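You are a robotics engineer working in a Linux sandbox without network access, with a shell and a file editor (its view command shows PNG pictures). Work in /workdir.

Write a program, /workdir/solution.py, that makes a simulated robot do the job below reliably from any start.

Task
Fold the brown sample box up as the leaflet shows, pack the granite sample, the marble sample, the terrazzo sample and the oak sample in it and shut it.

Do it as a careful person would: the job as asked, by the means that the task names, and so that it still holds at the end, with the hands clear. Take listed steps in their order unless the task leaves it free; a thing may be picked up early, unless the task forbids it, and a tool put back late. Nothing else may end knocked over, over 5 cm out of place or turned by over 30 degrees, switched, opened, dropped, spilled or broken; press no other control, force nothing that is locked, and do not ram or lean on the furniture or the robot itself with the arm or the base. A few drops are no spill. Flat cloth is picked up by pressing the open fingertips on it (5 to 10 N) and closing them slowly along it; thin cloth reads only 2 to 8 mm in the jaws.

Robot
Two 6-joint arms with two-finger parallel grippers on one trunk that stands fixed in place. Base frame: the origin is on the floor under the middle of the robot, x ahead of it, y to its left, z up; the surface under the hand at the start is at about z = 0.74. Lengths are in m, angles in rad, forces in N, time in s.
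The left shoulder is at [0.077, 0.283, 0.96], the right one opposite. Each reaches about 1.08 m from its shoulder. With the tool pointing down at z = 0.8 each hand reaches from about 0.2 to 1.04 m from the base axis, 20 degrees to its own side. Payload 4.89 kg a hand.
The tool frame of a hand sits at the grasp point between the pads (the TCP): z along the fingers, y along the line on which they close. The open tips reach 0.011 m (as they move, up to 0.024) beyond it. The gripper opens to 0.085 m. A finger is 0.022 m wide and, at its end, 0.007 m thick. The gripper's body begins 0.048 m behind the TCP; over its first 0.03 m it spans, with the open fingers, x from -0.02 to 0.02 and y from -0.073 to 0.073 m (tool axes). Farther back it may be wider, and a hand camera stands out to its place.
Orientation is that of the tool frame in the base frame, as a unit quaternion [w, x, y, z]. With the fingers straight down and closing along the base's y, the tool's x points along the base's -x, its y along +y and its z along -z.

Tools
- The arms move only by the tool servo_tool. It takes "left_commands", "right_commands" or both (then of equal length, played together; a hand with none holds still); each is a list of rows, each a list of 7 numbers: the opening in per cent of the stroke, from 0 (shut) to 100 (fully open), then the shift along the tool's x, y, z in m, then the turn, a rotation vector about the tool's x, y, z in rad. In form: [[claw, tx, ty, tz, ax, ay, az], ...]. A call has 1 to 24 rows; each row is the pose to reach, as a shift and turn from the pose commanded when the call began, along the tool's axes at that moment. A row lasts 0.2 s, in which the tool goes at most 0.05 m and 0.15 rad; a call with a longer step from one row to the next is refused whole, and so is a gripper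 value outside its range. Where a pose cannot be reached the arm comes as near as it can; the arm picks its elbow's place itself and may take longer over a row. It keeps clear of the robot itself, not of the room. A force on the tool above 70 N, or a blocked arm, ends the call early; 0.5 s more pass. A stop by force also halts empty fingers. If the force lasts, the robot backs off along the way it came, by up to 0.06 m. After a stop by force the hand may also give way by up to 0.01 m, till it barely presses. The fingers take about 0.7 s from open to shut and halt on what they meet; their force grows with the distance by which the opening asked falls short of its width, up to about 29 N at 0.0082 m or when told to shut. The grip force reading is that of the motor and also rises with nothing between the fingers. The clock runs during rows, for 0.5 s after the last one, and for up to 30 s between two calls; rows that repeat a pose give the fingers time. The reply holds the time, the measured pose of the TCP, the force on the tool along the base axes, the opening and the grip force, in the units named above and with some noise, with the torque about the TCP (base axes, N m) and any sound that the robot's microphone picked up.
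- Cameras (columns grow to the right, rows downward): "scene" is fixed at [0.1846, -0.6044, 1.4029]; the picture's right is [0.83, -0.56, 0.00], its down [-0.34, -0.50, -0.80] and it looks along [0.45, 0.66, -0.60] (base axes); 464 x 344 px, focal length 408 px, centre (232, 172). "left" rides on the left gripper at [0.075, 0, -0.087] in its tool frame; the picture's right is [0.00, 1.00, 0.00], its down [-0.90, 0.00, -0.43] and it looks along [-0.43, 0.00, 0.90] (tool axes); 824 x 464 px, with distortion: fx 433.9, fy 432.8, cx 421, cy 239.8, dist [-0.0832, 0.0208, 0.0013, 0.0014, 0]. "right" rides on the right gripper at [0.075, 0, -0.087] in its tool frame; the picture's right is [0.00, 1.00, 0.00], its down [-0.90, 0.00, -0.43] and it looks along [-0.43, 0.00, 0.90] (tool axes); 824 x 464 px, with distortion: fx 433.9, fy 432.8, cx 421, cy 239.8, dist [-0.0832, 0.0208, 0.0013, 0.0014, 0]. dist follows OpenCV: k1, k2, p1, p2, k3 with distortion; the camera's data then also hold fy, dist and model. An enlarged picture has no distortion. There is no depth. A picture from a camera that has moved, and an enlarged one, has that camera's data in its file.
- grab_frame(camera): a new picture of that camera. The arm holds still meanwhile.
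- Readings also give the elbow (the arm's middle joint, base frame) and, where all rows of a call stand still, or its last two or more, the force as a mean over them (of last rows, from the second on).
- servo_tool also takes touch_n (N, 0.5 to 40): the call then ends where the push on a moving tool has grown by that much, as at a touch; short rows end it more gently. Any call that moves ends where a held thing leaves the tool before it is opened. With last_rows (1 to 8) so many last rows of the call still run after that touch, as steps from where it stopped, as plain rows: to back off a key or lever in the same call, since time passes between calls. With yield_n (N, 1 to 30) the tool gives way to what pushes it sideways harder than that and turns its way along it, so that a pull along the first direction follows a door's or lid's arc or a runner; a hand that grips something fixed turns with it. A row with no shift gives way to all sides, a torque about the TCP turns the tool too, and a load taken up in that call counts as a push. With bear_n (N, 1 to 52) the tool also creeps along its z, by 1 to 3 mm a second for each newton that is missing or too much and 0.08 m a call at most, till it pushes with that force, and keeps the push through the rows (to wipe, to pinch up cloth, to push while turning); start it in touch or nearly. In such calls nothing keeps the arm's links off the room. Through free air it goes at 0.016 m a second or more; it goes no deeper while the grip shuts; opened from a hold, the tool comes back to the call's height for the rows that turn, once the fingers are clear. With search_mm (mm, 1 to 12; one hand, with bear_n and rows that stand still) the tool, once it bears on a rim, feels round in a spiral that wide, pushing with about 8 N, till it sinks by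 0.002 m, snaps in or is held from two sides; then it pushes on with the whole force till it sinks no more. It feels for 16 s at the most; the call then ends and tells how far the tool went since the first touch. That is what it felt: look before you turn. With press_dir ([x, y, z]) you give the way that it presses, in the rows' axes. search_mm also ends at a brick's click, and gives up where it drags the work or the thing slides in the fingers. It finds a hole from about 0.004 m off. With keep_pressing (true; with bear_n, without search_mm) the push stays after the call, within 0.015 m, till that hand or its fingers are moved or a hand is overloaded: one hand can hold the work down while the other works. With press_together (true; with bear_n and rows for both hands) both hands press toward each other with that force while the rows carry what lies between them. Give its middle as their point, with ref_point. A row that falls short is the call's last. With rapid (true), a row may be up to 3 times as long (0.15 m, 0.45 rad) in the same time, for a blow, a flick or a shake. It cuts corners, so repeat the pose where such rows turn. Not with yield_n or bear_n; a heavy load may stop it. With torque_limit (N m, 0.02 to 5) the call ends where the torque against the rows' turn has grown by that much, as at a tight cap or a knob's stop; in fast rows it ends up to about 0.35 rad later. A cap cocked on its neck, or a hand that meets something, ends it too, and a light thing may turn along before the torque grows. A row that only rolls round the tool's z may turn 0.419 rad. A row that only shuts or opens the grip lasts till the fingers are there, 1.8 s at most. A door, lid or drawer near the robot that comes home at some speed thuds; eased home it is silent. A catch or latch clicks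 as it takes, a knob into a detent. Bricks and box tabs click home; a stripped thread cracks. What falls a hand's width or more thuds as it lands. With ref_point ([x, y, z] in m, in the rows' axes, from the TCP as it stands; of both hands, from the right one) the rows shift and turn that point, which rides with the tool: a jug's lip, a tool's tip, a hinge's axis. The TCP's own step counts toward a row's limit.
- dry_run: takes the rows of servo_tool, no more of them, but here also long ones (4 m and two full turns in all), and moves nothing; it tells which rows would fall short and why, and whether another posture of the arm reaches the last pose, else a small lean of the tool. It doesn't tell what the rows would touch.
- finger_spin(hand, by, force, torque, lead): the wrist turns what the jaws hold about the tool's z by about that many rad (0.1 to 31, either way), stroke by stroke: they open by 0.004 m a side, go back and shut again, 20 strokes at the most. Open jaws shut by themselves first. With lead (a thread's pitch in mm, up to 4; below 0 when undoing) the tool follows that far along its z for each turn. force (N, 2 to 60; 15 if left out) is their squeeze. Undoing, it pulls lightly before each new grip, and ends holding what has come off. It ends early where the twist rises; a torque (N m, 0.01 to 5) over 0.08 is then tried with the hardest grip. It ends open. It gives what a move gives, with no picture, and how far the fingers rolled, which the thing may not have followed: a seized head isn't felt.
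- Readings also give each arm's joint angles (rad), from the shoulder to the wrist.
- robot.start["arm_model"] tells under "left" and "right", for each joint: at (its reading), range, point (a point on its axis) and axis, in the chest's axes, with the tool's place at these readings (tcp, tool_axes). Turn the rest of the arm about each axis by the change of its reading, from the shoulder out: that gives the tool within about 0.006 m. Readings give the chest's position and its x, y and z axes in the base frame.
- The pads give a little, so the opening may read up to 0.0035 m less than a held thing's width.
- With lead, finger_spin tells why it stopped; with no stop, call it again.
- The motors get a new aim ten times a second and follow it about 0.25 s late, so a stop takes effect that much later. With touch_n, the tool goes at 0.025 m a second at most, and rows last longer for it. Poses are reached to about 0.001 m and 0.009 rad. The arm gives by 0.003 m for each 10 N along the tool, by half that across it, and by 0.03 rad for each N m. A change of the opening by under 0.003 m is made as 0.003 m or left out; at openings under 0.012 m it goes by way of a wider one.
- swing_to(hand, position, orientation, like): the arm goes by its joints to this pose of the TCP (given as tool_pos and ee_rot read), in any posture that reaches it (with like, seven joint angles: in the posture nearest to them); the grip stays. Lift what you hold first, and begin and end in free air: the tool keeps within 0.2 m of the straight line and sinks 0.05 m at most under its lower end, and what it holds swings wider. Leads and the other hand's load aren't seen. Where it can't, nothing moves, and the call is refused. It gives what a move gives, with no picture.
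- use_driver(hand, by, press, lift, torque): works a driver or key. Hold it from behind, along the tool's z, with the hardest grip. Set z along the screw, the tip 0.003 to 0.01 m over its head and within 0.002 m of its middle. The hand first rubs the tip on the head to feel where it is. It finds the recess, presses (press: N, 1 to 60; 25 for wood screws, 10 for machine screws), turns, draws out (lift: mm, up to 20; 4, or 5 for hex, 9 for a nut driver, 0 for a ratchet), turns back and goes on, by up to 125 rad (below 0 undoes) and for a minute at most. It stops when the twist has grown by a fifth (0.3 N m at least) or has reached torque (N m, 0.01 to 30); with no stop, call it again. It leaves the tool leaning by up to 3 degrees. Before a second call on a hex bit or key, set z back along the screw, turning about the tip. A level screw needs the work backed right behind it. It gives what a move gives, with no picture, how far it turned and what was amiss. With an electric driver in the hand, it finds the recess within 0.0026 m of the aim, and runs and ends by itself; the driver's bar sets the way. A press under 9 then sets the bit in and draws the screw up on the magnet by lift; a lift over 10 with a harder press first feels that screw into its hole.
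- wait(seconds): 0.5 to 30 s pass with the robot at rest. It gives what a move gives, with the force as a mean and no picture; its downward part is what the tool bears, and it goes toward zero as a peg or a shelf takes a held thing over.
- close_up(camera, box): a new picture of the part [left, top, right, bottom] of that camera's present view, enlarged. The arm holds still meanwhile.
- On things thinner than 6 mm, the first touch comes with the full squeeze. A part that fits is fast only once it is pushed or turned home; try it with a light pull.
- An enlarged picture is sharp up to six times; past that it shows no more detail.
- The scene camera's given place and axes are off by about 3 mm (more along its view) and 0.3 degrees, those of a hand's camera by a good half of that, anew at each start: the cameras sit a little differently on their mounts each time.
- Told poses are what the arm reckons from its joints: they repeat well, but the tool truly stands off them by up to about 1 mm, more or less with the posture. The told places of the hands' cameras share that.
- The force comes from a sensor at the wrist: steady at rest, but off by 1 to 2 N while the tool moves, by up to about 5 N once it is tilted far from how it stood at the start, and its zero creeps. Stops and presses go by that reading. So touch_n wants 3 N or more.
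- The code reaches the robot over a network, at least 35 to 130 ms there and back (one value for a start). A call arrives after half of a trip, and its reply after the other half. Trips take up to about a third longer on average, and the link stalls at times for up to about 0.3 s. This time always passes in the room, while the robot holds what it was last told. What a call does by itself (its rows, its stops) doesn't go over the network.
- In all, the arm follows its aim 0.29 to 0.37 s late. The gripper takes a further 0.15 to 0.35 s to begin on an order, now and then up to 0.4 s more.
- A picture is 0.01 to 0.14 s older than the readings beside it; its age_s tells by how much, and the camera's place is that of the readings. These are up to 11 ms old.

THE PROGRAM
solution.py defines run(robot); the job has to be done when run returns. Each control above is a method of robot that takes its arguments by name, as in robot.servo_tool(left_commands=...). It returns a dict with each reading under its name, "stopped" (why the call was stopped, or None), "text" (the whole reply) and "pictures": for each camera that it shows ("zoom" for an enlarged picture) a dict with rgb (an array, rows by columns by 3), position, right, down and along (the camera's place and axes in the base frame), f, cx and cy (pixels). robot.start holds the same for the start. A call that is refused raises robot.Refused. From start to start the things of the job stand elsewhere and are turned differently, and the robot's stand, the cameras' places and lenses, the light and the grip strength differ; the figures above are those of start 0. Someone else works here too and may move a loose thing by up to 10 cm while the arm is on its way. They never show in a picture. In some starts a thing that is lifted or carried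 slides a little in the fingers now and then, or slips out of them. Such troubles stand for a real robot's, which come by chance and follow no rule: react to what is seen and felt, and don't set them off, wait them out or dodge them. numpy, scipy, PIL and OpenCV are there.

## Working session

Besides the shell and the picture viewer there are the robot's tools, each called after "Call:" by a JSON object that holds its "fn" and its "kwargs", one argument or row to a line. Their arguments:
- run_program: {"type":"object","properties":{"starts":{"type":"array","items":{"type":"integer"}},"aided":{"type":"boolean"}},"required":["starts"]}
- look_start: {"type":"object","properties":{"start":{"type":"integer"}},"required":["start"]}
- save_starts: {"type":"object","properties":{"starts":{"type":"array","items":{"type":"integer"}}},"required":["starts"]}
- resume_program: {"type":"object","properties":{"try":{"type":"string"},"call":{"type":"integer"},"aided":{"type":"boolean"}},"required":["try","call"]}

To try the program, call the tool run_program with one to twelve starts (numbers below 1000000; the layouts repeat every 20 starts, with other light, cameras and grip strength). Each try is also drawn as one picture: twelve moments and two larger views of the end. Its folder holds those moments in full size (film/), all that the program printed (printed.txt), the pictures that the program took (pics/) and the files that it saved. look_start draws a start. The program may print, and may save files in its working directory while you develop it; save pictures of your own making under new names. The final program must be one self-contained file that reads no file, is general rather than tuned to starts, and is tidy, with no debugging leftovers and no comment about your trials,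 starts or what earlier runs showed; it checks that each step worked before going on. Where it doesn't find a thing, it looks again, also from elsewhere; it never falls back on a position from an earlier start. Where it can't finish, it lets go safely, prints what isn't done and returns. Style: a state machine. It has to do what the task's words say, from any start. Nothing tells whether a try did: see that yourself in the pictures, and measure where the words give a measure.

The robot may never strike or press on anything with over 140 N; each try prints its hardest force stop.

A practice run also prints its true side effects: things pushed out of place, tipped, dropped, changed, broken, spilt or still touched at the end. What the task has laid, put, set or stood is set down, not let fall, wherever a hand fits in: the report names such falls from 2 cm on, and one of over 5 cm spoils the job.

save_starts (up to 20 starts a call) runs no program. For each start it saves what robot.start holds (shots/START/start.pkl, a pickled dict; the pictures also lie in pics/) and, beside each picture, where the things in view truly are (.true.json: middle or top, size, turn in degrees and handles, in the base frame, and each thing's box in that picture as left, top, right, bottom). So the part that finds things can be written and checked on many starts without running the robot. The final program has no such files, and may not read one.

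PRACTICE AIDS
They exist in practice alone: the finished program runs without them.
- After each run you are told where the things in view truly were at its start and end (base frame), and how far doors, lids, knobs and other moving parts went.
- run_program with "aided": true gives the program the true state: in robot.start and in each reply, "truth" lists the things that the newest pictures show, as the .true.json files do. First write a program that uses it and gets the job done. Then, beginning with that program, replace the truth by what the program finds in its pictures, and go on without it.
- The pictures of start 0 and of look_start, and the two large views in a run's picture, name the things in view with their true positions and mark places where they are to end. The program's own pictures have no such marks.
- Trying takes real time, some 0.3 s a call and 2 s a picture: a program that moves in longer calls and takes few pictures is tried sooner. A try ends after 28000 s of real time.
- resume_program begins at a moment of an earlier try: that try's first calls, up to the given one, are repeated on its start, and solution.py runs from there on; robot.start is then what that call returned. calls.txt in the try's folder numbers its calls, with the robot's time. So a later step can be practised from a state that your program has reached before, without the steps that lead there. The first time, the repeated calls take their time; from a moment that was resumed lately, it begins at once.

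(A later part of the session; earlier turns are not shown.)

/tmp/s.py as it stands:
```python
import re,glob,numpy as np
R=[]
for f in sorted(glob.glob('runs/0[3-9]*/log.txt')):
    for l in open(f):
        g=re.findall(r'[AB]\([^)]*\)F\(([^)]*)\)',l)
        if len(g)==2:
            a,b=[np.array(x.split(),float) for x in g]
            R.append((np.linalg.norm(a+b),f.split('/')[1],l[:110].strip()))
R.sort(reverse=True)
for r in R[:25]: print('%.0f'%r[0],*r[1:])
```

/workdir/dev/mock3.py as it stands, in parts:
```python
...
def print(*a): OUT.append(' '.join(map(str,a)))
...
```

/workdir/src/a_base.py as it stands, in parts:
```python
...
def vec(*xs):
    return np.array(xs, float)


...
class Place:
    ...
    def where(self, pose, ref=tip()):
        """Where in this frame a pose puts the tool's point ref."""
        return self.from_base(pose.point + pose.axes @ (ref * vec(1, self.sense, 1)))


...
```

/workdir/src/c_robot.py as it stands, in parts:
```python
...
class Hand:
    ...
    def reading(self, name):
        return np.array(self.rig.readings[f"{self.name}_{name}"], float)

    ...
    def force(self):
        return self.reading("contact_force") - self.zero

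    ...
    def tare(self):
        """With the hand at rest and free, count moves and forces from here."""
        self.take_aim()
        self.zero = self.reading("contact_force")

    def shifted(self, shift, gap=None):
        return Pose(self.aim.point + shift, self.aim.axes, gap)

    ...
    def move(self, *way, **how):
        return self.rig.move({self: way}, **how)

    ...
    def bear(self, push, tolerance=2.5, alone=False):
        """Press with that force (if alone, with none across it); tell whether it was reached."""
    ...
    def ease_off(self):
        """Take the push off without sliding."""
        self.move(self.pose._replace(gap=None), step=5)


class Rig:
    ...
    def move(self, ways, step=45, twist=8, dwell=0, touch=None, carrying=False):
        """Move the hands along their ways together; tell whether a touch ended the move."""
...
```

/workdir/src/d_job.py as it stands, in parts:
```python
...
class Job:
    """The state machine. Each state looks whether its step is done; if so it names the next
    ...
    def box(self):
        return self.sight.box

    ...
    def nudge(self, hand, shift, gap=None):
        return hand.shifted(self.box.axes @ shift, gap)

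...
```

```bash
cd /workdir; cat runs/050_start193/log.txt | cut -c1-250 | head -30; cat > dev/e14.py <<'EOF'

def probe(self):
    h=self.front
    try:
        for i in range(12):
            h.move(self.nudge(h,1*U),step=3,dwell=1)
            print(self.box.where(h.pose),h.force@self.box.axes,h.reading('wrist_torque')*10,np.degrees(h.joints))
    except Snag as e: print(e)
Job.probe=probe
EOF
python3 dev/build.py dev resume=probe run=047_start193 extra=dev/e14.py
```

```text
4 t135 probe A(-155 -29 0)F(0 -0 0) B(-1 16 8)F(1 -2 3) Rs=78 |0 0 !['stopped in row 3 (right hand): the force on the tool passed its limit at 70 N (the readings are from after the stop); the commanded pose is now the measured one']
stopped in row 3 (right hand): the force on the tool passed its limit at 70 N (the readings are from after the stop); the commanded pose is now the measured one
t: 134.7
left_tool_pos: [0.452, -0.0772, 0.7691]
left_ee_rot: [0.171, 0.77, 0.581, -0.201]
left_contact_force: [0.1, -1.7, 3.4]
left_wrist_torque: [0.13, 0.02, -0.05]
left_finger_gap: 0.0
left_grip_force: 24.3
left_joint angles: [0.492, 0.639, 0.0, 1.983, 2.78, 1.058, -1.314]
left_elbow: [0.2799, 0.294, 1.301]
right_tool_pos: [0.2891, -0.0919, 0.7641]
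right_ee_rot: [-0.01, 0.133, 0.991, 0.001]
right_contact_force: [-0.1, -0.4, 0.3]
right_wrist_torque: [0.06, 0.0, 0.0]
right_finger_gap: 0.0
right_grip_force: 25.0
right_joint angles: [0.611, 0.293, 0.0, 2.438, 2.717, 1.555, 0.878]
right_elbow: [0.1571, -0.3438, 1.3671]
right joints allow a turn about the tool's z of: [2.094, -3.84]
chest position: [0.0001, -0.0, 0.9599]
chest axes: [[1.0, 0.0, 0.0], [0.0, 1.0, 0.0], [0.0, 0.0, 1.0]]
stops so far: 1, the hardest at 70 N
stopped in row 3 (right hand): the force on the tool passed its limit at 70 N (the readings are from after the stop); the commanded pose is now the measured one
not packed: granite, marble, terrazzo, oak
```

Call:
{"fn": "resume_program", "kwargs": {
  "try": "047_start193",
  "call": 62,
  "aided": true
}}

```text
start 193: the program ran to its end; ended at 148 s after 15 calls; force stops 0; side effects: sb box is still touched; sb box left side is still touched; picture: runs/051_start193/film.png
truly, at the start (base frame, m): brown sample box middle [0.445, -0.104, 0.741], turned -15.0 degrees; granite sample middle [0.381, 0.316, 0.75], turned -129.0 degrees; brown sample box inside top [0.446, -0.103, 0.743], turned -15.0 degrees; marble sample middle [0.67, 0.317, 0.75], turned 123.0 degrees; terrazzo sample middle [0.695, -0.446, 0.75], turned -169.0 degrees; oak sample middle [0.63, -0.218, 0.75], turned 149.0 degrees; brown sample box right front ear middle [0.528, -0.243, 0.741], turned to -0.0 degrees (shut 90.0, open 0.0); brown sample box right side middle [0.557, -0.135, 0.741], turned to 0.0 degrees (shut 90.0, open 0.0); brown sample box front wall middle [0.416, -0.212, 0.741], turned to -0.0 degrees (shut 90.0, open 0.0); brown sample box wall top middle [0.409, -0.239, 0.741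], turned to -0.0 degrees (shut 90.0, open 0.0); brown sample box inner wall middle [0.401, -0.265, 0.741], turned to -0.0 degrees (shut 90.0, open 0.0); leaflet middle [0.827, -0.121, 0.873], turned -87.0 degrees; brown sample box lid flap middle [0.529, 0.203, 0.741], turned to 0.0 degrees (shut 90.0, open 0.0); brown sample box right back ear middle [0.586, -0.028, 0.741], turned to 0.0 degrees (shut 90.0, open 0.0); brown sample box right lid wing middle [0.606, 0.08, 0.741], turned to 0.0 degrees (shut 90.0, open 0.0); brown sample box back wall middle [0.475, 0.003, 0.741], turned to -0.0 degrees (shut 90.0, open 0.0)
truly, at the end (base frame, m): brown sample box middle [0.445, -0.105, 0.741], turned -15.0 degrees; brown sample box inside top [0.446, -0.103, 0.743], turned -15.0 degrees; marble sample middle [0.67, 0.317, 0.75], turned 123.0 degrees; terrazzo sample middle [0.695, -0.446, 0.75], turned -169.0 degrees; oak sample middle [0.63, -0.218, 0.75], turned 149.0 degrees; brown sample box left side middle [0.333, -0.074, 0.742], turned to 0.1 degrees (shut 90.0, open 0.0); brown sample box back wall middle [0.475, 0.003, 0.741], turned to 0.2 degrees (shut 90.0, open 0.0); brown sample box left front ear middle [0.304, -0.182, 0.742], turned to -0.0 degrees (shut 90.0, open 0.0); brown sample box right side middle [0.539, -0.13, 0.766], turned to 78.3 degrees (shut 90.0, open 0.0); brown sample box right back ear middle [0.568, -0.024, 0.765], turned to -0.3 degrees (shut 90.0, open 0.0); brown sample box front wall middle [0.416, -0.212, 0.742], turned to 0.0 degrees (shut 90.0, open 0.0); brown sample box left back ear middle [0.363, 0.033, 0.742], turned to 0.2 degrees (shut 90.0, open 0.0); brown sample box wall top middle [0.409, -0.239, 0.742], turned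 to -0.0 degrees (shut 90.0, open 0.0); brown sample box right front ear middle [0.509, -0.239, 0.766], turned to -0.0 degrees (shut 90.0, open 0.0); brown sample box lid middle [0.503, 0.105, 0.742], turned to -0.2 degrees (shut 90.0, open 0.0); brown sample box inner wall middle [0.401, -0.265, 0.742], turned to -0.0 degrees (shut 90.0, open 0.0)
truly, parts that move: brown sample box right front ear turns from 90 (shut) to 0 (open) degrees: -0 at the start, -0 to -0 on the way, -0 at the end; brown sample box right side turns from 90 (shut) to 0 (open) degrees: 0 at the start, 0 to 78.3 on the way, 78.3 at the end; brown sample box front wall turns from 90 (shut) to 0 (open) degrees: -0 at the start, -0 to -0 on the way, 0 at the end; brown sample box wall top turns from 90 (shut) to 0 (open) degrees: -0 at the start, -0 to -0 on the way, -0 at the end; brown sample box inner wall turns from 90 (shut) to 0 (open) degrees: -0 at the start, -0 to -0 on the way, -0 at the end; brown sample box lid flap turns from 90 (shut) to 0 (open) degrees: 0 at the start, 0 to 0 on the way, 0 at the end; brown sample box right back ear turns from 90 (shut) to 0 (open) degrees: 0 at the start, -0.3 to 0 on the way, -0.3 at the end; brown sample box right lid wing turns from 90 (shut) to 0 (open) degrees: 0 at the start, 0 to 0 on the way, 0 at the end
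snags 0 end t 147.4 Rs=78
```

```bash
cd /workdir; cat runs/051_start193/log.txt | cut -c1-150 | head -30
```

```text
4 t135 probe A(-158 -29 0)F(-2 -1 6) B(-2 16 7)F(5 2 55) Rs=78 |0 0
[-158.1  -29.2    0. ] [-2.4 -0.8  5.5] [ 0.2 -0.1 -0.1] [ 35.2  16.8 139.9 156.   89.1  50.4]
5 t136 probe A(-157 -29 0)F(-4 -1 6) B(-2 16 7)F(5 2 56) Rs=78 |0 0
[-157.2  -29.3    0.1] [-3.7 -0.7  5.9] [ 0.3 -0.4 -0.2] [ 35.   16.8 139.9 155.9  89.   50.2]
6 t137 probe A(-156 -29 -0)F(-3 -2 6) B(-2 16 7)F(5 1 55) Rs=78 |-1 -0
[-156.   -28.9   -0.4] [-3.2 -2.1  6.4] [ 0.1 -0.4 -0.2] [ 35.   16.9 139.7 155.8  89.1  50.2]
7 t138 probe A(-155 -29 0)F(-2 -1 6) B(-2 16 7)F(5 1 55) Rs=78 |-1 -0
[-155.2  -29.2    0. ] [-2.3 -1.5  6.2] [ 0.6 -0.4 -0.3] [ 34.8  16.9 139.7 155.8  89.1  50.1]
8 t139 probe A(-154 -29 -0)F(-4 -1 6) B(-2 16 7)F(5 2 55) Rs=78 |-1 -0
[-154.3  -29.5   -0.3] [-3.7 -0.8  6.3] [ 0.6  0.1 -0.2] [ 34.7  16.9 139.7 155.8  89.   49.9]
9 t140 probe A(-153 -29 -0)F(-4 -0 7) B(-2 16 7)F(5 2 55) Rs=78 |-1 -0
[-153.   -29.4   -0.2] [-3.8 -0.3  6.6] [0.  0.3 0.1] [ 34.5  16.9 139.6 155.8  89.   49.7]
10 t142 probe A(-152 -29 -0)F(-4 -3 6) B(-2 16 7)F(5 1 56) Rs=78 |-1 -0
[-152.1  -28.8   -0.2] [-3.6 -2.5  6.4] [ 0.2 -0.1 -0.2] [ 34.5  17.  139.5 155.6  89.1  49.8]
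11 t143 probe A(-152 -29 -0)F(-6 -1 7) B(-2 16 7)F(5 2 55) Rs=78 |-1 -0
[-152.1  -28.8   -0.2] [-6.1 -0.5  6.9] [ 0.5 -0.1  0. ] [ 34.4  17.  139.5 155.6  88.9  49.6]
12 t144 probe A(-152 -29 -0)F(-9 0 7) B(-2 16 7)F(5 1 55) Rs=78 |-1 -0
[-152.1  -28.8   -0.1] [-8.6  0.4  6.9] [0.9 1.1 0.2] [ 34.3  17.  139.5 155.5  88.8  49.4]
13 t145 probe A(-152 -29 -0)F(-12 1 8) B(-2 16 7)F(5 1 55) Rs=78 |-1 -0
[-152.1  -28.8   -0.1] [-11.8   1.    7.6] [1.3 1.  0.3] [ 34.2  16.9 139.4 155.4  88.6  49.3]
14 t146 probe A(-152 -29 -0)F(-15 -1 11) B(-2 16 7)F(6 1 55) Rs=78 |-1 -0
[-152.   -28.9   -0.1] [-15.2  -1.3  11.3] [0.6 1.9 0. ] [ 34.1  17.  139.3 155.1  88.6  49.3]
15 t147 probe A(-152 -29 0)F(-18 -1 12) B(-2 16 7)F(6 1 55) Rs=78 |-1 -0
[-152.   -28.8    0. ] [-18.3  -0.9  11.8] [1.1 2.1 0. ] [ 34.   16.9 139.2 154.9  88.5  49.2]
not packed: granite, marble, terrazzo, oak
```

```bash
cd /workdir; cat > dev/e14.py <<'EOF'

def probe(self):
    h=self.front
    h.ease_off(); p0=h.aim
    for step,N in [(3,4.5)]*3+[(1,4.5)]*3+[(3,2)]*3+[(1.5,4.5)]*2+[(5,4.5)]*2:
        h.move(h.shifted(Z*5),p0._replace(point=p0.point+self.box.axes@vec(-20,0,5)),step=10,dwell=1); h.tare()
        h.move(self.nudge(h,-Z*(5+N/2.3)),step=3,dwell=1)
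        try:
            h.move(self.nudge(h,12.5*U),step=step,dwell=1); print('OK',step,N)
        except Snag as e: print('STOP',step,N,str(e)[:90])
Job.probe=probe
EOF
python3 dev/build.py dev resume=probe run=047_start193 extra=dev/e14.py
```

```text
(no output)
```

Call:
{"fn": "resume_program", "kwargs": {
  "try": "047_start193",
  "call": 62,
  "aided": true
}}

```text
start 193: the program ran to its end; ended at 206 s after 43 calls; force stops 0; side effects: sb box is still touched; picture: runs/052_start193/film.png
truly, at the start (base frame, m): brown sample box middle [0.445, -0.104, 0.741], turned -15.0 degrees; granite sample middle [0.381, 0.316, 0.75], turned -129.0 degrees; brown sample box inside top [0.446, -0.103, 0.743], turned -15.0 degrees; marble sample middle [0.67, 0.317, 0.75], turned 123.0 degrees; terrazzo sample middle [0.695, -0.446, 0.75], turned -169.0 degrees; oak sample middle [0.63, -0.218, 0.75], turned 149.0 degrees; brown sample box right front ear middle [0.528, -0.243, 0.741], turned to -0.0 degrees (shut 90.0, open 0.0); brown sample box right side middle [0.557, -0.135, 0.741], turned to 0.0 degrees (shut 90.0, open 0.0); brown sample box front wall middle [0.416, -0.212, 0.741], turned to -0.0 degrees (shut 90.0, open 0.0); brown sample box wall top middle [0.409, -0.239, 0.741], turned to -0.0 degrees (shut 90.0, open 0.0); brown sample box inner wall middle [0.401, -0.265, 0.741], turned to -0.0 degrees (shut 90.0, open 0.0); leaflet middle [0.827, -0.121, 0.873], turned -87.0 degrees; brown sample box lid flap middle [0.529, 0.203, 0.741], turned to 0.0 degrees (shut 90.0, open 0.0); brown sample box right back ear middle [0.586, -0.028, 0.741], turned to 0.0 degrees (shut 90.0, open 0.0); brown sample box right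 lid wing middle [0.606, 0.08, 0.741], turned to 0.0 degrees (shut 90.0, open 0.0); brown sample box back wall middle [0.475, 0.003, 0.741], turned to -0.0 degrees (shut 90.0, open 0.0)
truly, at the end (base frame, m): brown sample box middle [0.445, -0.105, 0.741], turned -15.0 degrees; granite sample middle [0.381, 0.316, 0.75], turned -129.0 degrees; brown sample box inside top [0.445, -0.103, 0.743], turned -15.0 degrees; marble sample middle [0.67, 0.317, 0.75], turned 123.0 degrees; terrazzo sample middle [0.695, -0.446, 0.75], turned -169.0 degrees; oak sample middle [0.63, -0.218, 0.75], turned 149.0 degrees; brown sample box left side middle [0.333, -0.074, 0.742], turned to 0.2 degrees (shut 90.0, open 0.0); brown sample box back wall middle [0.474, 0.003, 0.741], turned to 0.2 degrees (shut 90.0, open 0.0); brown sample box left front ear middle [0.303, -0.182, 0.742], turned to -0.0 degrees (shut 90.0, open 0.0); brown sample box right side middle [0.538, -0.13, 0.766], turned to 78.2 degrees (shut 90.0, open 0.0); brown sample box right back ear middle [0.567, -0.023, 0.765], turned to -0.3 degrees (shut 90.0, open 0.0); brown sample box front wall middle [0.415, -0.212, 0.742], turned to 0.0 degrees (shut 90.0, open 0.0); brown sample box left back ear middle [0.362, 0.033, 0.742], turned to 0.3 degrees (shut 90.0, open 0.0); brown sample box wall top middle [0.408, -0.239, 0.742], turned to -0.0 degrees (shut 90.0, open 0.0); brown sample box right front ear middle [0.508, -0.239, 0.766], turned to -0.0 degrees (shut 90.0, open 0.0); brown sample box lid middle [0.502, 0.105, 0.742], turned to -0.2 degrees (shut 90.0, open 0.0)
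truly, parts that move: brown sample box right front ear turns from 90 (shut) to 0 (open) degrees: -0 at the start, -0 to -0 on the way, -0 at the end; brown sample box right side turns from 90 (shut) to 0 (open) degrees: 0 at the start, 0 to 78.3 on the way, 78.2 at the end; brown sample box front wall turns from 90 (shut) to 0 (open) degrees: -0 at the start, -0 to -0 on the way, 0 at the end; brown sample box wall top turns from 90 (shut) to 0 (open) degrees: -0 at the start, -0 to -0 on the way, -0 at the end; brown sample box inner wall turns from 90 (shut) to 0 (open) degrees: -0 at the start, -0 to -0 on the way, -0 at the end; brown sample box lid flap turns from 90 (shut) to 0 (open) degrees: 0 at the start, 0 to 0 on the way, 0 at the end; brown sample box right back ear turns from 90 (shut) to 0 (open) degrees: 0 at the start, -0.3 to 0 on the way, -0.3 at the end; brown sample box right lid wing turns from 90 (shut) to 0 (open) degrees: 0 at the start, 0 to 0 on the way, 0 at the end
snags 0 end t 205.9 Rs=78
```

```bash
cd /workdir; cat > dev/e14.py <<'EOF'

def probe(self):
    h,b=self.front,self.rear
    h.ease_off(); p0=h.aim
    for step,N,P in [(3,4.5,56)]*5+[(1,4.5,56)]*5+[(3,4.5,42)]*5+[(3,1,56)]*4:
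        h.ease_off(); h.move(h.shifted(self.box.axes@vec(-2,0,0)),p0._replace(point=p0.point+self.box.axes@vec(0,0,5)),step=10,dwell=1); h.tare()
        for _ in range(2): b.bear(self.box.axes@vec(-6,0,-P),2,alone=True)
        h.move(self.nudge(h,-Z*(5+N/2.3)),step=3,dwell=1)
        try:
            h.move(self.nudge(h,12.5*U),step=step,dwell=1); print('OK',step,N,P)
        except Snag as e: print('STOP',step,N,P,str(e)[:90])
Job.probe=probe
EOF
python3 dev/build.py dev resume=probe run=047_start193 extra=dev/e14.py
```

```text
(no output)
```

Call:
{"fn": "resume_program", "kwargs": {
  "try": "047_start193",
  "call": 62,
  "aided": true
}}

```text
start 193: the program ran to its end; ended at 279 s after 99 calls; force stops 3, the hardest at 70 N; side effects: sb box is still touched; sb box left side is still touched; picture: runs/053_start193/film.png
truly, at the start (base frame, m): brown sample box middle [0.445, -0.104, 0.741], turned -15.0 degrees; granite sample middle [0.381, 0.316, 0.75], turned -129.0 degrees; brown sample box inside top [0.446, -0.103, 0.743], turned -15.0 degrees; marble sample middle [0.67, 0.317, 0.75], turned 123.0 degrees; terrazzo sample middle [0.695, -0.446, 0.75], turned -169.0 degrees; oak sample middle [0.63, -0.218, 0.75], turned 149.0 degrees; brown sample box right front ear middle [0.528, -0.243, 0.741], turned to -0.0 degrees (shut 90.0, open 0.0); brown sample box right side middle [0.557, -0.135, 0.741], turned to 0.0 degrees (shut 90.0, open 0.0); brown sample box front wall middle [0.416, -0.212, 0.741], turned to -0.0 degrees (shut 90.0, open 0.0); brown sample box wall top middle [0.409, -0.239, 0.741], turned to -0.0 degrees (shut 90.0, open 0.0); brown sample box inner wall middle [0.401, -0.265, 0.741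], turned to -0.0 degrees (shut 90.0, open 0.0); leaflet middle [0.827, -0.121, 0.873], turned -87.0 degrees; brown sample box lid flap middle [0.529, 0.203, 0.741], turned to 0.0 degrees (shut 90.0, open 0.0); brown sample box right back ear middle [0.586, -0.028, 0.741], turned to 0.0 degrees (shut 90.0, open 0.0); brown sample box right lid wing middle [0.606, 0.08, 0.741], turned to 0.0 degrees (shut 90.0, open 0.0); brown sample box back wall middle [0.475, 0.003, 0.741], turned to -0.0 degrees (shut 90.0, open 0.0)
truly, at the end (base frame, m): brown sample box middle [0.445, -0.104, 0.741], turned -15.0 degrees; brown sample box inside top [0.446, -0.103, 0.743], turned -15.0 degrees; marble sample middle [0.67, 0.317, 0.75], turned 123.0 degrees; terrazzo sample middle [0.695, -0.446, 0.75], turned -169.0 degrees; oak sample middle [0.63, -0.218, 0.75], turned 149.0 degrees; brown sample box left side middle [0.333, -0.074, 0.741], turned to 0.1 degrees (shut 90.0, open 0.0); brown sample box back wall middle [0.474, 0.003, 0.741], turned to 0.2 degrees (shut 90.0, open 0.0); brown sample box left front ear middle [0.304, -0.183, 0.742], turned to 0.0 degrees (shut 90.0, open 0.0); brown sample box right side middle [0.538, -0.13, 0.766], turned to 78.2 degrees (shut 90.0, open 0.0); brown sample box right back ear middle [0.567, -0.023, 0.765], turned to -0.2 degrees (shut 90.0, open 0.0); brown sample box left back ear middle [0.362, 0.033, 0.742], turned to 0.4 degrees (shut 90.0, open 0.0); brown sample box front wall middle [0.416, -0.212, 0.742], turned to 0.0 degrees (shut 90.0, open 0.0); brown sample box wall top middle [0.409, -0.239, 0.742], turned to -0.0 degrees (shut 90.0, open 0.0); brown sample box right front ear middle [0.509, -0.238, 0.765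], turned to -0.0 degrees (shut 90.0, open 0.0); brown sample box lid middle [0.502, 0.105, 0.742], turned to -0.2 degrees (shut 90.0, open 0.0); brown sample box inner wall middle [0.402, -0.265, 0.742], turned to -0.0 degrees (shut 90.0, open 0.0)
truly, parts that move: brown sample box right front ear turns from 90 (shut) to 0 (open) degrees: -0 at the start, -0 to -0 on the way, -0 at the end; brown sample box right side turns from 90 (shut) to 0 (open) degrees: 0 at the start, 0 to 78.3 on the way, 78.2 at the end; brown sample box front wall turns from 90 (shut) to 0 (open) degrees: -0 at the start, -0 to -0 on the way, 0 at the end; brown sample box wall top turns from 90 (shut) to 0 (open) degrees: -0 at the start, -0 to -0 on the way, -0 at the end; brown sample box inner wall turns from 90 (shut) to 0 (open) degrees: -0 at the start, -0 to -0 on the way, -0 at the end; brown sample box lid flap turns from 90 (shut) to 0 (open) degrees: 0 at the start, 0 to 0 on the way, 0 at the end; brown sample box right back ear turns from 90 (shut) to 0 (open) degrees: 0 at the start, -0.3 to 0 on the way, -0.2 at the end; brown sample box right lid wing turns from 90 (shut) to 0 (open) degrees: 0 at the start, 0 to 0 on the way, 0 at the end
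snags 0 end t 278.5 Rs=78
```

```bash
cd /workdir; grep -B1 "^OK\|^STOP" runs/053_start193/log.txt | grep -v "^--" | cut -c1-100
```

```text
8 t140 probe A(-152 -29 0)F(-21 -0 15) B(-2 16 7)F(6 1 55) Rs=78 |-1 -0
OK 3 4.5 56
12 t146 probe A(-152 -29 0)F(-18 -0 9) B(-2 16 7)F(6 1 55) Rs=78 |-1 -0
OK 3 4.5 56
16 t152 probe A(-152 -29 0)F(-21 -2 10) B(-2 16 7)F(6 1 55) Rs=78 |-1 -0
OK 3 4.5 56
20 t158 probe A(-152 -29 0)F(-20 0 9) B(-2 16 7)F(6 1 55) Rs=78 |-1 -0
OK 3 4.5 56
24 t165 probe A(-152 -29 0)F(-20 0 9) B(-2 16 7)F(6 1 55) Rs=78 |-1 -0
OK 3 4.5 56
28 t172 probe A(-152 -29 0)F(-21 1 9) B(-2 16 7)F(6 1 55) Rs=78 |-1 -0
OK 1 4.5 56
32 t180 probe A(-152 -30 0)F(-21 1 9) B(-2 16 7)F(6 -1 55) Rs=78 |-1 -0
OK 1 4.5 56
36 t188 probe A(-152 -30 0)F(-17 1 8) B(-2 16 8)F(6 -1 55) Rs=78 |-1 -0
OK 1 4.5 56
40 t195 probe A(-152 -29 0)F(-21 1 9) B(-2 16 8)F(6 -1 55) Rs=78 |-1 -0
OK 1 4.5 56
44 t203 probe A(-152 -28 -0)F(-18 0 8) B(-2 16 8)F(6 -1 55) Rs=78 |-1 -0
OK 1 4.5 56
52 t213 probe A(-153 -29 0)F(0 -0 0) B(-2 16 8)F(-1 1 5) Rs=78 |-1 1 !['stopped in row 4 (right hand
STOP 3 4.5 42 stopped in row 4 (right hand): the force on the tool passed its limit at 70 N (the rea
62 t226 probe A(-156 -29 0)F(-0 -0 0) B(-3 17 9)F(-0 0 5) Rs=78 |-1 1 !['stopped in row 3 (right han
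STOP 3 4.5 42 stopped in row 3 (right hand): the force on the tool passed its limit at 70 N (the rea
69 t236 probe A(-152 -29 0)F(-20 1 10) B(-3 17 8)F(6 -0 39) Rs=78 |-1 1
OK 3 4.5 42
74 t243 probe A(-153 -29 0)F(-20 1 10) B(-3 17 8)F(5 -0 42) Rs=78 |-1 1
OK 3 4.5 42
78 t249 probe A(-154 -29 0)F(-0 1 1) B(-3 17 8)F(-0 0 4) Rs=78 |-1 1 !['stopped in row 4 (right hand
STOP 3 4.5 42 stopped in row 4 (right hand): the force on the tool passed its limit at 70 N (the rea
87 t261 probe A(-152 -29 0)F(-20 1 6) B(-3 17 8)F(7 -1 54) Rs=78 |-1 1
OK 3 1 56
91 t267 probe A(-152 -30 0)F(-19 2 3) B(-3 17 8)F(6 -1 54) Rs=78 |-1 1
OK 3 1 56
95 t273 probe A(-152 -29 0)F(-20 1 6) B(-3 17 8)F(6 -1 54) Rs=78 |-1 1
OK 3 1 56
99 t278 probe A(-153 -29 0)F(-21 2 6) B(-3 17 8)F(6 -1 54) Rs=78 |-1 1
OK 3 1 56
```

```bash
cd /workdir; cat > dev/e14.py <<'EOF'

def probe(self):
    h,b=self.front,self.rear
    h.ease_off(); p0=h.aim
    for var in 'abc'*12:
        h.ease_off(); h.move(h.shifted(self.box.axes@vec(-2,0,0)),p0._replace(point=p0.point+self.box.axes@vec(0,0,5)),step=10,dwell=1); h.tare()
        b.bear(self.box.axes@vec(-6,0,-50),4,alone=True)
        h.move(self.nudge(h,-Z*(5+2)),step=3,dwell=1)
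        try:
            if var=='a': h.move(self.nudge(h,12.5*U),step=3,dwell=1)
            if var=='b': h.move(self.nudge(h,12.5*U),step=1,dwell=1)
            if var=='c': h.move(*[self.nudge(h,d*U+z*Z) for d,z in((0,2),(5,2),(6,0),(12.5,0))],step=3,dwell=1)
            print('OK',var)
        except Snag as e: print('STOP',var,str(e)[:90])
Job.probe=probe
EOF
python3 dev/build.py dev resume=probe run=047_start193 extra=dev/e14.py
```

```text
(no output)
```

Call:
{"fn": "resume_program", "kwargs": {
  "try": "047_start193",
  "call": 62,
  "aided": true
}}

```text
start 193: the program ran to its end; ended at 470 s after 211 calls; force stops 4, the hardest at 70 N; side effects: sb box is still touched; picture: runs/054_start193/film.png
truly, at the start (base frame, m): brown sample box middle [0.445, -0.104, 0.741], turned -15.0 degrees; granite sample middle [0.381, 0.316, 0.75], turned -129.0 degrees; brown sample box inside top [0.446, -0.103, 0.743], turned -15.0 degrees; marble sample middle [0.67, 0.317, 0.75], turned 123.0 degrees; terrazzo sample middle [0.695, -0.446, 0.75], turned -169.0 degrees; oak sample middle [0.63, -0.218, 0.75], turned 149.0 degrees; brown sample box right front ear middle [0.528, -0.243, 0.741], turned to -0.0 degrees (shut 90.0, open 0.0); brown sample box right side middle [0.557, -0.135, 0.741], turned to 0.0 degrees (shut 90.0, open 0.0); brown sample box front wall middle [0.416, -0.212, 0.741], turned to -0.0 degrees (shut 90.0, open 0.0); brown sample box wall top middle [0.409, -0.239, 0.741], turned to -0.0 degrees (shut 90.0, open 0.0); brown sample box inner wall middle [0.401, -0.265, 0.741], turned to -0.0 degrees (shut 90.0, open 0.0); leaflet middle [0.827, -0.121, 0.873], turned -87.0 degrees; brown sample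 box lid flap middle [0.529, 0.203, 0.741], turned to 0.0 degrees (shut 90.0, open 0.0); brown sample box right back ear middle [0.586, -0.028, 0.741], turned to 0.0 degrees (shut 90.0, open 0.0); brown sample box right lid wing middle [0.606, 0.08, 0.741], turned to 0.0 degrees (shut 90.0, open 0.0); brown sample box back wall middle [0.475, 0.003, 0.741], turned to -0.0 degrees (shut 90.0, open 0.0)
truly, at the end (base frame, m): brown sample box middle [0.444, -0.104, 0.741], turned -15.0 degrees; brown sample box inside top [0.444, -0.103, 0.743], turned -15.0 degrees; marble sample middle [0.67, 0.317, 0.75], turned 123.0 degrees; terrazzo sample middle [0.695, -0.446, 0.75], turned -169.0 degrees; oak sample middle [0.63, -0.218, 0.75], turned 149.0 degrees; brown sample box back wall middle [0.472, 0.003, 0.742], turned to 0.4 degrees (shut 90.0, open 0.0); brown sample box left side middle [0.331, -0.074, 0.742], turned to 0.3 degrees (shut 90.0, open 0.0); brown sample box left back ear middle [0.36, 0.033, 0.742], turned to 0.5 degrees (shut 90.0, open 0.0); brown sample box left front ear middle [0.302, -0.183, 0.742], turned to -0.0 degrees (shut 90.0, open 0.0); brown sample box right back ear middle [0.566, -0.022, 0.765], turned to -0.2 degrees (shut 90.0, open 0.0); brown sample box right side middle [0.537, -0.129, 0.766], turned to 78.0 degrees (shut 90.0, open 0.0); brown sample box lid middle [0.5, 0.106, 0.742], turned to -0.4 degrees (shut 90.0, open 0.0); brown sample box front wall middle [0.415, -0.212, 0.742], turned to -0.0 degrees (shut 90.0, open 0.0); brown sample box left lid wing middle [0.398, 0.136, 0.742], turned to -0.0 degrees (shut 90.0, open 0.0); brown sample box wall top middle [0.408, -0.239, 0.742], turned to -0.0 degrees (shut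 90.0, open 0.0); brown sample box right lid wing middle [0.603, 0.081, 0.742], turned to -0.0 degrees (shut 90.0, open 0.0)
truly, parts that move: brown sample box right front ear turns from 90 (shut) to 0 (open) degrees: -0 at the start, -0 to -0 on the way, -0 at the end; brown sample box right side turns from 90 (shut) to 0 (open) degrees: 0 at the start, 0 to 78.3 on the way, 78 at the end; brown sample box front wall turns from 90 (shut) to 0 (open) degrees: -0 at the start, -0 to -0 on the way, -0 at the end; brown sample box wall top turns from 90 (shut) to 0 (open) degrees: -0 at the start, -0 to -0 on the way, -0 at the end; brown sample box inner wall turns from 90 (shut) to 0 (open) degrees: -0 at the start, -0 to -0 on the way, -0 at the end; brown sample box lid flap turns from 90 (shut) to 0 (open) degrees: 0 at the start, 0 to 0 on the way, 0 at the end; brown sample box right back ear turns from 90 (shut) to 0 (open) degrees: 0 at the start, -0.3 to 0 on the way, -0.2 at the end; brown sample box right lid wing turns from 90 (shut) to 0 (open) degrees: 0 at the start, 0 to 0 on the way, -0 at the end
snags 1 end t 470.2 Rs=78
```

```bash
cd /workdir; grep -B1 "^OK\|^STOP" runs/054_start193/log.txt | grep -v "^--" | cut -c1-70 | paste - - | awk '{print}' | cut -c1-110
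```

```text
9 t141 probe A(-153 -29 -0)F(1 -1 2) B(-1 16 8)F(0 -1 3) Rs=78 |0 0 ![	STOP a stopped in row 5 (right hand): t
17 t154 probe A(-152 -29 0)F(-14 -1 9) B(-1 16 8)F(4 -0 50) Rs=78 |0 0	OK b
21 t160 probe A(-152 -29 0)F(-18 -0 9) B(-1 16 8)F(4 -0 50) Rs=78 |0 0	OK c
25 t166 probe A(-153 -29 -0)F(0 0 1) B(-2 17 8)F(-1 0 6) Rs=78 |-0 1 !	STOP a stopped in row 4 (right hand): t
33 t179 probe A(-152 -29 -0)F(-18 -0 9) B(-2 16 8)F(7 -1 49) Rs=78 |-0	OK b
37 t185 probe A(-152 -29 0)F(-18 0 8) B(-2 16 8)F(7 -1 49) Rs=78 |-0 1	OK c
41 t191 probe A(-152 -29 0)F(-2 1 1) B(-2 17 9)F(0 1 5) Rs=78 |-0 1 ![	STOP a stopped in row 5 (right hand): t
62 t220 probe A(-144 -29 58)F(-0 0 -0) B(-17 48 27)F(0 -1 2) Rs=78 |0 	OK a
71 t235 probe A(-144 -29 58)F(-0 0 0) B(-23 47 8)F(3 0 27) Rs=78 |0 0	OK b
77 t244 probe A(-144 -30 58)F(-1 -0 0) B(-23 47 8)F(2 -1 50) Rs=78 |0 	OK c
81 t250 probe A(-144 -30 59)F(-0 -0 -0) B(-23 47 8)F(2 -1 50) Rs=78 |0	OK a
85 t257 probe A(-144 -29 58)F(-0 -0 0) B(-23 47 8)F(2 -0 50) Rs=78 |0 	OK b
90 t265 probe A(-144 -30 58)F(-0 -0 -0) B(-23 47 8)F(8 1 49) Rs=78 |0 	OK c
94 t271 probe A(-144 -30 58)F(-0 -0 0) B(-23 47 8)F(7 1 49) Rs=78 |0 0	OK a
98 t279 probe A(-144 -30 58)F(-0 -0 0) B(-24 47 8)F(7 1 49) Rs=78 |-1 	OK b
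102 t285 probe A(-144 -30 58)F(-1 0 -0) B(-24 47 8)F(6 1 49) Rs=78 |-1	OK c
106 t292 probe A(-143 -30 58)F(-0 -0 0) B(-24 47 8)F(6 0 49) Rs=78 |-1	OK a
110 t299 probe A(-144 -29 58)F(-0 -0 0) B(-24 47 8)F(5 1 49) Rs=78 |-1	OK b
114 t306 probe A(-144 -29 58)F(-0 0 0) B(-24 47 8)F(5 0 50) Rs=78 |-1 	OK c
118 t312 probe A(-143 -30 59)F(-0 0 0) B(-24 47 8)F(5 0 49) Rs=78 |-1 	OK a
122 t320 probe A(-144 -30 58)F(-0 -0 -0) B(-24 47 8)F(5 0 50) Rs=78 |-	OK b
126 t326 probe A(-144 -29 58)F(-0 0 -0) B(-24 47 8)F(4 0 50) Rs=78 |-1	OK c
130 t332 probe A(-144 -30 58)F(-1 -0 -0) B(-25 47 8)F(4 0 50) Rs=78 |-	OK a
134 t340 probe A(-144 -30 57)F(-0 1 0) B(-25 47 8)F(4 0 50) Rs=78 |-1 	OK b
138 t346 probe A(-144 -30 58)F(-1 -0 -0) B(-25 47 8)F(4 0 50) Rs=78 |-	OK c
142 t352 probe A(-144 -29 57)F(-1 0 0) B(-25 47 8)F(4 0 50) Rs=78 |-1 	OK a
146 t360 probe A(-144 -30 58)F(-1 -1 0) B(-25 47 8)F(4 -0 50) Rs=78 |-	OK b
150 t366 probe A(-144 -30 58)F(-0 -0 0) B(-25 47 8)F(2 -0 50) Rs=78 |-	OK c
154 t372 probe A(-144 -30 58)F(-0 0 -0) B(-25 47 8)F(2 -0 50) Rs=78 |-	OK a
158 t380 probe A(-144 -30 57)F(-0 -0 -0) B(-25 47 8)F(2 -1 50) Rs=78 |	OK b
162 t386 probe A(-144 -29 58)F(-0 -0 0) B(-25 47 8)F(2 -1 50) Rs=78 |-	OK c
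166 t393 probe A(-143 -30 58)F(-0 0 -0) B(-25 47 8)F(2 -1 50) Rs=78 |-	OK a
170 t400 probe A(-144 -29 58)F(-0 0 0) B(-25 47 8)F(2 -1 50) Rs=78 |-2	OK b
175 t408 probe A(-144 -30 58)F(-1 -0 1) B(-25 47 8)F(5 -1 48) Rs=78 |-	OK c
179 t414 probe A(-143 -29 58)F(-0 -0 0) B(-25 47 8)F(5 -1 47) Rs=78 |-	OK a
183 t422 probe A(-144 -30 58)F(-0 0 0) B(-26 47 8)F(5 -1 47) Rs=78 |-2	OK b
187 t428 probe A(-144 -30 58)F(-0 -0 -0) B(-26 47 8)F(5 -1 48) Rs=78 |	OK c
191 t436 probe A(-144 -29 57)F(-0 0 1) B(-26 47 8)F(4 -1 48) Rs=78 |-2	OK a
195 t444 probe A(-145 -29 58)F(-0 -0 0) B(-26 47 8)F(4 -1 48) Rs=78 |-	OK b
199 t450 probe A(-144 -30 58)F(-1 0 0) B(-26 47 8)F(4 -1 48) Rs=78 |-2	OK c
203 t456 probe A(-144 -30 58)F(-0 -0 0) B(-26 47 8)F(4 -1 48) Rs=78 |-	OK a
207 t464 probe A(-144 -30 58)F(-1 -1 1) B(-26 47 8)F(4 -1 48) Rs=78 |-	OK b
211 t470 probe A(-144 -30 58)F(-0 -0 -0) B(-26 47 8)F(4 -1 48) Rs=78 |	OK c
```

```bash
cd /workdir; sed -n 1,75p runs/054_start193/log.txt | cut -c1-150 | sed -n 36,66p
```

```text
34 t180 ease_off<probe A(-152 -29 0)F(-0 -0 0) B(-2 16 8)F(6 -0 49) Rs=78 |-0 1
35 t181 probe A(-158 -29 5)F(0 0 0) B(-2 16 8)F(6 -0 50) Rs=78 |-0 1
36 t183 probe A(-158 -29 -0)F(-0 -1 5) B(-2 16 8)F(6 -1 49) Rs=78 |-0 1
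37 t185 probe A(-152 -29 0)F(-18 0 8) B(-2 16 8)F(7 -1 49) Rs=78 |-0 1
OK c
38 t186 ease_off<probe A(-152 -29 0)F(0 0 0) B(-2 16 8)F(6 -0 50) Rs=78 |-0 1
39 t188 probe A(-158 -30 5)F(0 -0 -0) B(-2 16 8)F(6 -0 49) Rs=78 |-0 1
40 t189 probe A(-158 -30 0)F(-2 -0 6) B(-2 16 8)F(6 -0 49) Rs=78 |-0 1
41 t191 probe A(-152 -29 0)F(-2 1 1) B(-2 17 9)F(0 1 5) Rs=78 |-0 1 !['stopped in row 5 (right hand): the force on the tool passed its limit at 70 N (
STOP a stopped in row 5 (right hand): the force on the tool passed its limit at 70 N (the reading
42 t192 ease_off<probe A(-152 -29 0)F(-0 0 0) B(-2 17 9)F(-1 -0 5) Rs=78 |0 0
43 t193 probe A(-158 -29 5)F(-0 -0 0) B(-2 17 9)F(-1 -0 5) Rs=78 |0 0
44 t195 bear<probe A(-158 -29 5)F(-0 -0 0) B(-2 17 8)F(3 -1 17) Rs=78 |0 0
45 t196 bear<probe A(-158 -29 5)F(0 -0 -0) B(-2 17 8)F(3 1 33) Rs=78 |0 0
46 t197 bear<probe A(-158 -29 5)F(-0 0 -0) B(-2 17 8)F(3 1 44) Rs=78 |0 0
47 t198 bear<probe A(-158 -29 5)F(0 0 -0) B(-2 17 8)F(4 -0 48) Rs=78 |0 0
48 t200 probe A(-158 -30 0)F(-1 1 1) B(-2 17 9)F(-1 0 6) Rs=78 |0 0 !['stopped in row 4 (right hand): the force on the tool passed its limit at 70 N (
probe: stopped in row 4 (right hand): the force on the tool passed its limit at 70 N (the readings are from after the stop); the commanded pose is now
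49 t201 ease_off<back_off A(-158 -29 0)F(-1 -0 1) B(-2 17 9)F(-2 -1 6) Rs=78 |0 0
50 t203 back_off<back_off A(-158 -29 0)F(-0 -0 1) B(-8 50 57)F(1 -1 1) Rs=78 |0 0
51 t204 ease_off<back_off A(-158 -29 0)F(-1 -0 1) B(-8 50 57)F(0 -1 1) Rs=78 |0 0
52 t206 back_off<back_off A(-156 -30 60)F(-1 0 -0) B(-8 50 57)F(1 -1 1) Rs=78 |0 0
53 t206 ease_off<probe A(-156 -29 60)F(-0 -0 -0) B(-8 50 57)F(1 -1 1) Rs=78 |0 0
54 t207 ease_off<probe A(-156 -28 60)F(-1 0 -0) B(-8 50 57)F(1 -1 1) Rs=78 |0 0
55 t209 probe A(-156 -29 65)F(-1 0 0) B(-8 50 57)F(1 -1 1) Rs=78 |0 0
56 t210 bear<probe A(-156 -29 65)F(-0 -0 0) B(-9 50 52)F(0 -1 2) Rs=78 |0 0
57 t212 bear<probe A(-156 -29 65)F(0 0 -0) B(-11 49 45)F(1 -1 2) Rs=78 |0 0
58 t213 bear<probe A(-156 -29 65)F(0 -0 -0) B(-13 48 39)F(1 -1 2) Rs=78 |0 0
59 t214 bear<probe A(-156 -29 65)F(0 -0 0) B(-15 49 33)F(1 -1 2) Rs=78 |0 0
60 t216 bear<probe A(-156 -29 65)F(-0 -0 -0) B(-17 48 27)F(0 -1 2) Rs=78 |0 0
61 t217 probe A(-156 -29 58)F(0 -0 -0) B(-17 48 27)F(0 -1 2) Rs=78 |0 0
```

```bash
cd /workdir; sed -n 1,12p runs/052_start193/log.txt | cut -c1-120; ls runs/052_start193 runs/039_start153/film; grep -n "" runs/039_start153/calls.txt | sed -n 150,152p
```

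```text
4 t134 ease_off<probe A(-158 -29 0)F(1 -1 5) B(-2 16 7)F(5 1 56) Rs=78 |0 0
5 t136 probe A(-178 -29 3)F(0 -0 0) B(-2 16 7)F(5 2 56) Rs=78 |0 0
6 t138 probe A(-178 -29 -4)F(0 0 0) B(-2 16 7)F(5 1 56) Rs=78 |-1 -0
7 t140 probe A(-166 -30 -4)F(-3 -0 0) B(-2 16 7)F(5 1 56) Rs=78 |-1 -0
OK 3 4.5
8 t141 probe A(-178 -29 5)F(-0 -0 -0) B(-2 16 7)F(5 2 56) Rs=78 |-1 -0
9 t143 probe A(-178 -29 -2)F(0 0 0) B(-2 16 7)F(5 2 56) Rs=78 |-1 -0
10 t145 probe A(-167 -29 -2)F(-3 1 2) B(-2 16 7)F(5 1 56) Rs=78 |-1 -0
OK 3 4.5
11 t146 probe A(-178 -29 5)F(0 0 0) B(-2 16 7)F(5 1 56) Rs=78 |-1 -0
12 t148 probe A(-178 -30 -2)F(-0 0 0) B(-2 16 7)F(5 1 56) Rs=78 |-1 -0
13 t150 probe A(-166 -30 -2)F(-3 1 -0) B(-2 16 7)F(4 1 56) Rs=78 |-1 -0
runs/039_start153/film:
00_0s.png
01_45s.png
02_71s.png
03_108s.png
04_160s.png
05_207s.png
06_293s.png
07_366s.png
08_507s.png
09_697s.png
10_775s.png
11_907s.png

runs/052_start193:
calls.txt
film
film.png
log.txt
pics
printed.txt
solution.py
150:150 307.1 s grab_frame
151:151 310.8 s servo_tool
152:152 313.6 s servo_tool
```

View /workdir/runs/053_start193/film.png

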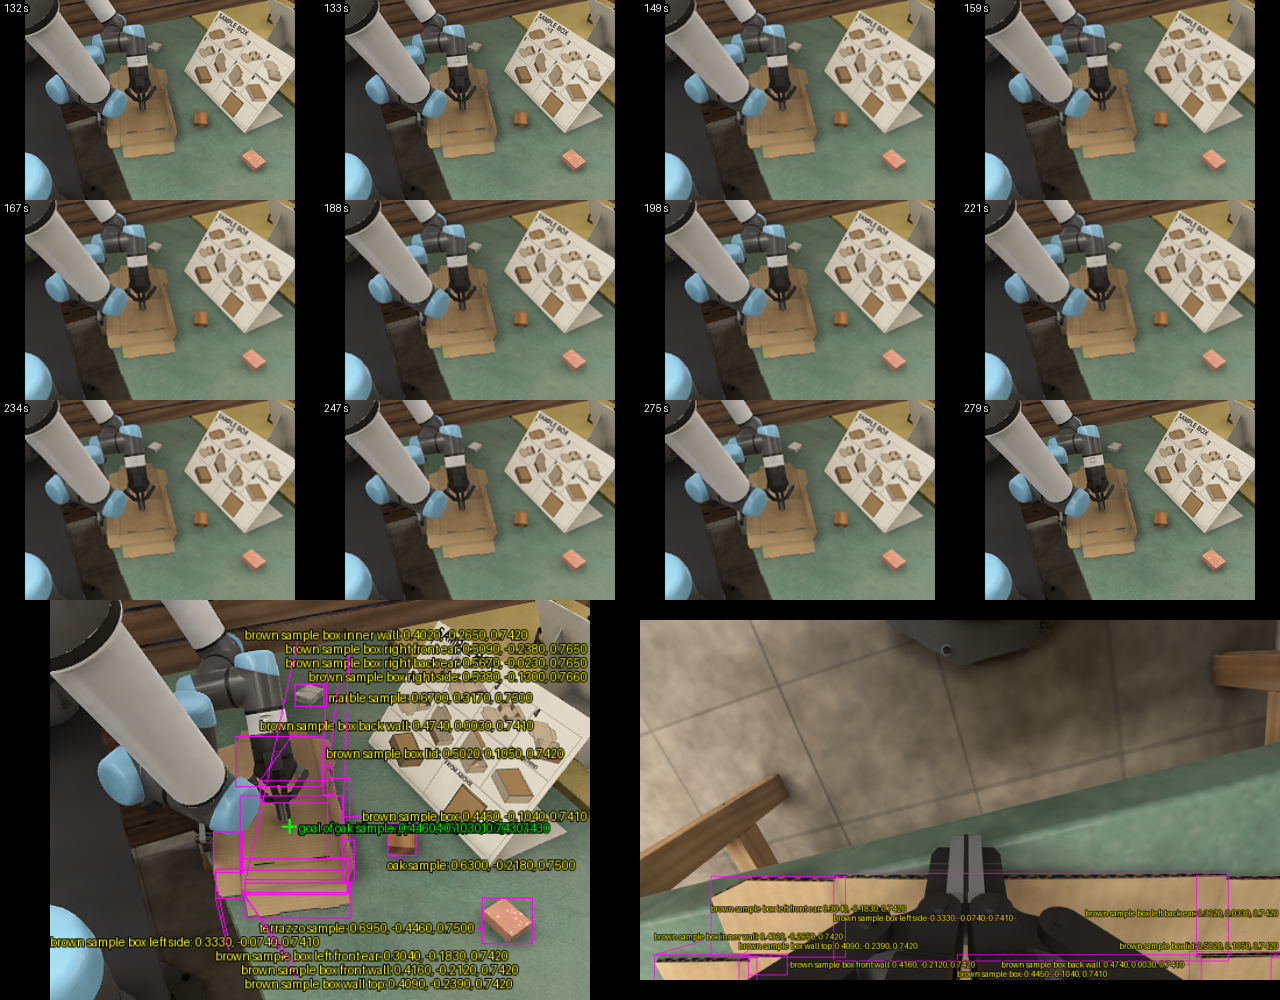

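```bash
cd /workdir; cat dev/vt.py | head -60; ls -d runs/*/look001.pkl | sed 's/.*runs.//; s/.look.*//' | awk -Fstart '{printf "%s(%d) ", $0, $2%20}'
```

```text
"""offline test of the vision on look*.pkl"""
import sys,pickle,glob,time,os; sys.path.insert(0,'/workdir/dev'); os.chdir('/workdir')
from multiprocessing import Pool
import looks
exec(''.join(open('/workdir/src/'+f).read()+'\n' for f in('a_base.py','b_vision.py','c_robot.py')))
cv2.setNumThreads(1)
src=open('src/z_aid.py').read(); exec(src[src.index("SHORT="):src.index("class Spy")]); exec(src[src.index("def true_place"):src.index("RealSight=")])
np.set_printoptions(precision=1,suppress=True,linewidth=200)
def sn(n): return n[0].replace('front ear','fe').replace('back ear','be')[:2]+'NF'[n[1]>0] if isinstance(n,tuple) else n[:2]
class R: hands=['left','right']
def mk(s,v):
    p=Pose(*v['pose']); return View(v['pic'],s.cameras[v['hand']],v['arms'] if 'arms' in v else placed(gripper_balls(p.gap),p.axes,p.point))
def draw(v,solids,layer):
    im=np.uint8(np.clip(np.exp(v.light)[...,None]*70+np.dstack([-layer,0*layer,layer]).clip(0)*70,0,255)).copy()
    px,hs=v.hulls(solids)
    for h in hs: cv2.polylines(im,[np.int32(px[h]*16)],True,(0,255,0),1,cv2.LINE_AA,4)
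    return im
def truth(d):
    T={}
    for v in d['views']: T.update(v['truth'])
    return T
def err(s,T):
    if BX not in T: return np.zeros(3),{}
    b=true_place(T); f=true_folds(T,b.sense)
    return np.r_[b.from_base(s.box.origin)[:2],s.box.heading-b.heading],f
def one(run):
    out=[]; s=Sight(R); E=[]
    for f in sorted(glob.glob('runs/%s/look*.pkl'%run)):
        d=looks.load(f); vs=[mk(s,v) for v in d['views']]; T=truth(d); t=time.time(); pn=d.get('panels',[])
        q=[]; fb=Sight.fit_box
        s.fit_box=lambda *a,**k: (q.append(fb(s,*a,**k)),q[-1])[1]
        if d['kind']=='survey': ok=s.find_blank(vs)
        elif d['kind']=='calibrate': ok=s.calibrate(vs)
        elif d['kind']=='follow':
            s.folds={n:d['folds'][n] for n in CREASES}; ok=s.follow(vs,pn)
        else: continue
        e,tf=err(s,T); fe={n:s.folds[n]-tf[n] for n in pn if n in tf}; E.append(e)
        bad=not ok or np.abs(e[:2]).max()>(2.5 if d["kind"]!="survey" else 6) or abs(e[2])>1 or any(abs(x)>5 for n,x in fe.items() if n not in("top","inner")) or len(q)>3
        if bad or VERB: out.append('%s %s %s %s e%s q%s %s %.1fs'%(run[2:],f[-7:-4],d['kind'][0]+str(len(vs)),'' if ok else 'LOST',e,np.int32(q[-1]*100),' '.join('%s=%.0f%+.0f'%(sn(n),tf[n],x) for n,x in fe.items()),time.time()-t)+(' RELOC' if len(q)>3 else ''))
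        if f[-7:-4] in SHOW: cv2.imwrite('/tmp/v%s.png'%f[-7:-4],looks.sheet([draw(v,box_solids(s.box,s.folds),v.card) for v in vs],2,1))
    E=np.array(E); out.append('%s mean %s sd %s cams %s'%(run,E.mean(0),E.std(0),[c.offset for c in s.cameras.values()] if VERB else ''))
    return '\n'.join(out)
VERB='-v' in sys.argv; SHOW=[a[1:] for a in sys.argv if a.startswith('@')]
if __name__=='__main__':
    with Pool(2) as p:
        for o in p.imap(one,[a for a in sys.argv[1:] if a[0] not in '-@']): print(o)
031_start0(0) 031_start10(10) 031_start12(12) 031_start6(6) 032_start1(1) 032_start16(16) 033_start0(0) 033_start10(10) 033_start12(12) 033_start6(6) 034_start0(0) 034_start10(10) 034_start12(12) 034_start15(15) 034_start2(2) 034_start4(4) 034_start6(6) 034_start8(8) 035_start15(15) 035_start4(4) 035_start6(6) 035_start8(8) 036_start101(1) 036_start103(3) 036_start105(5) 036_start107(7) 036_start109(9) 036_start111(11) 036_start113(13) 036_start114(14) 036_start116(16) 036_start117(17) 036_start118(18) 036_start119(19) 038_start120(0) 038_start122(2) 038_start124(4) 038_start125(5) 038_start126(6) 038_start128(8) 038_start129(9) 038_start130(10) 038_start131(11) 038_start132(12) 038_start134(14) 038_start136(16) 040_start155(15) 041_start155(15) 042_start155(15) 043_start155(15) 044_start155(15) 045_start155(15) 046_start155(15) 047_start167(7) 047_start168(8) 047_start169(9) 047_start172(12) 047_start175(15) 047_start176(16) 047_start180(0) 047_start182(2) 047_start185(5) 047_start186(6) 047_start190(10) 047_start193(13) 048_start176(16) 049_start176(16) 
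```

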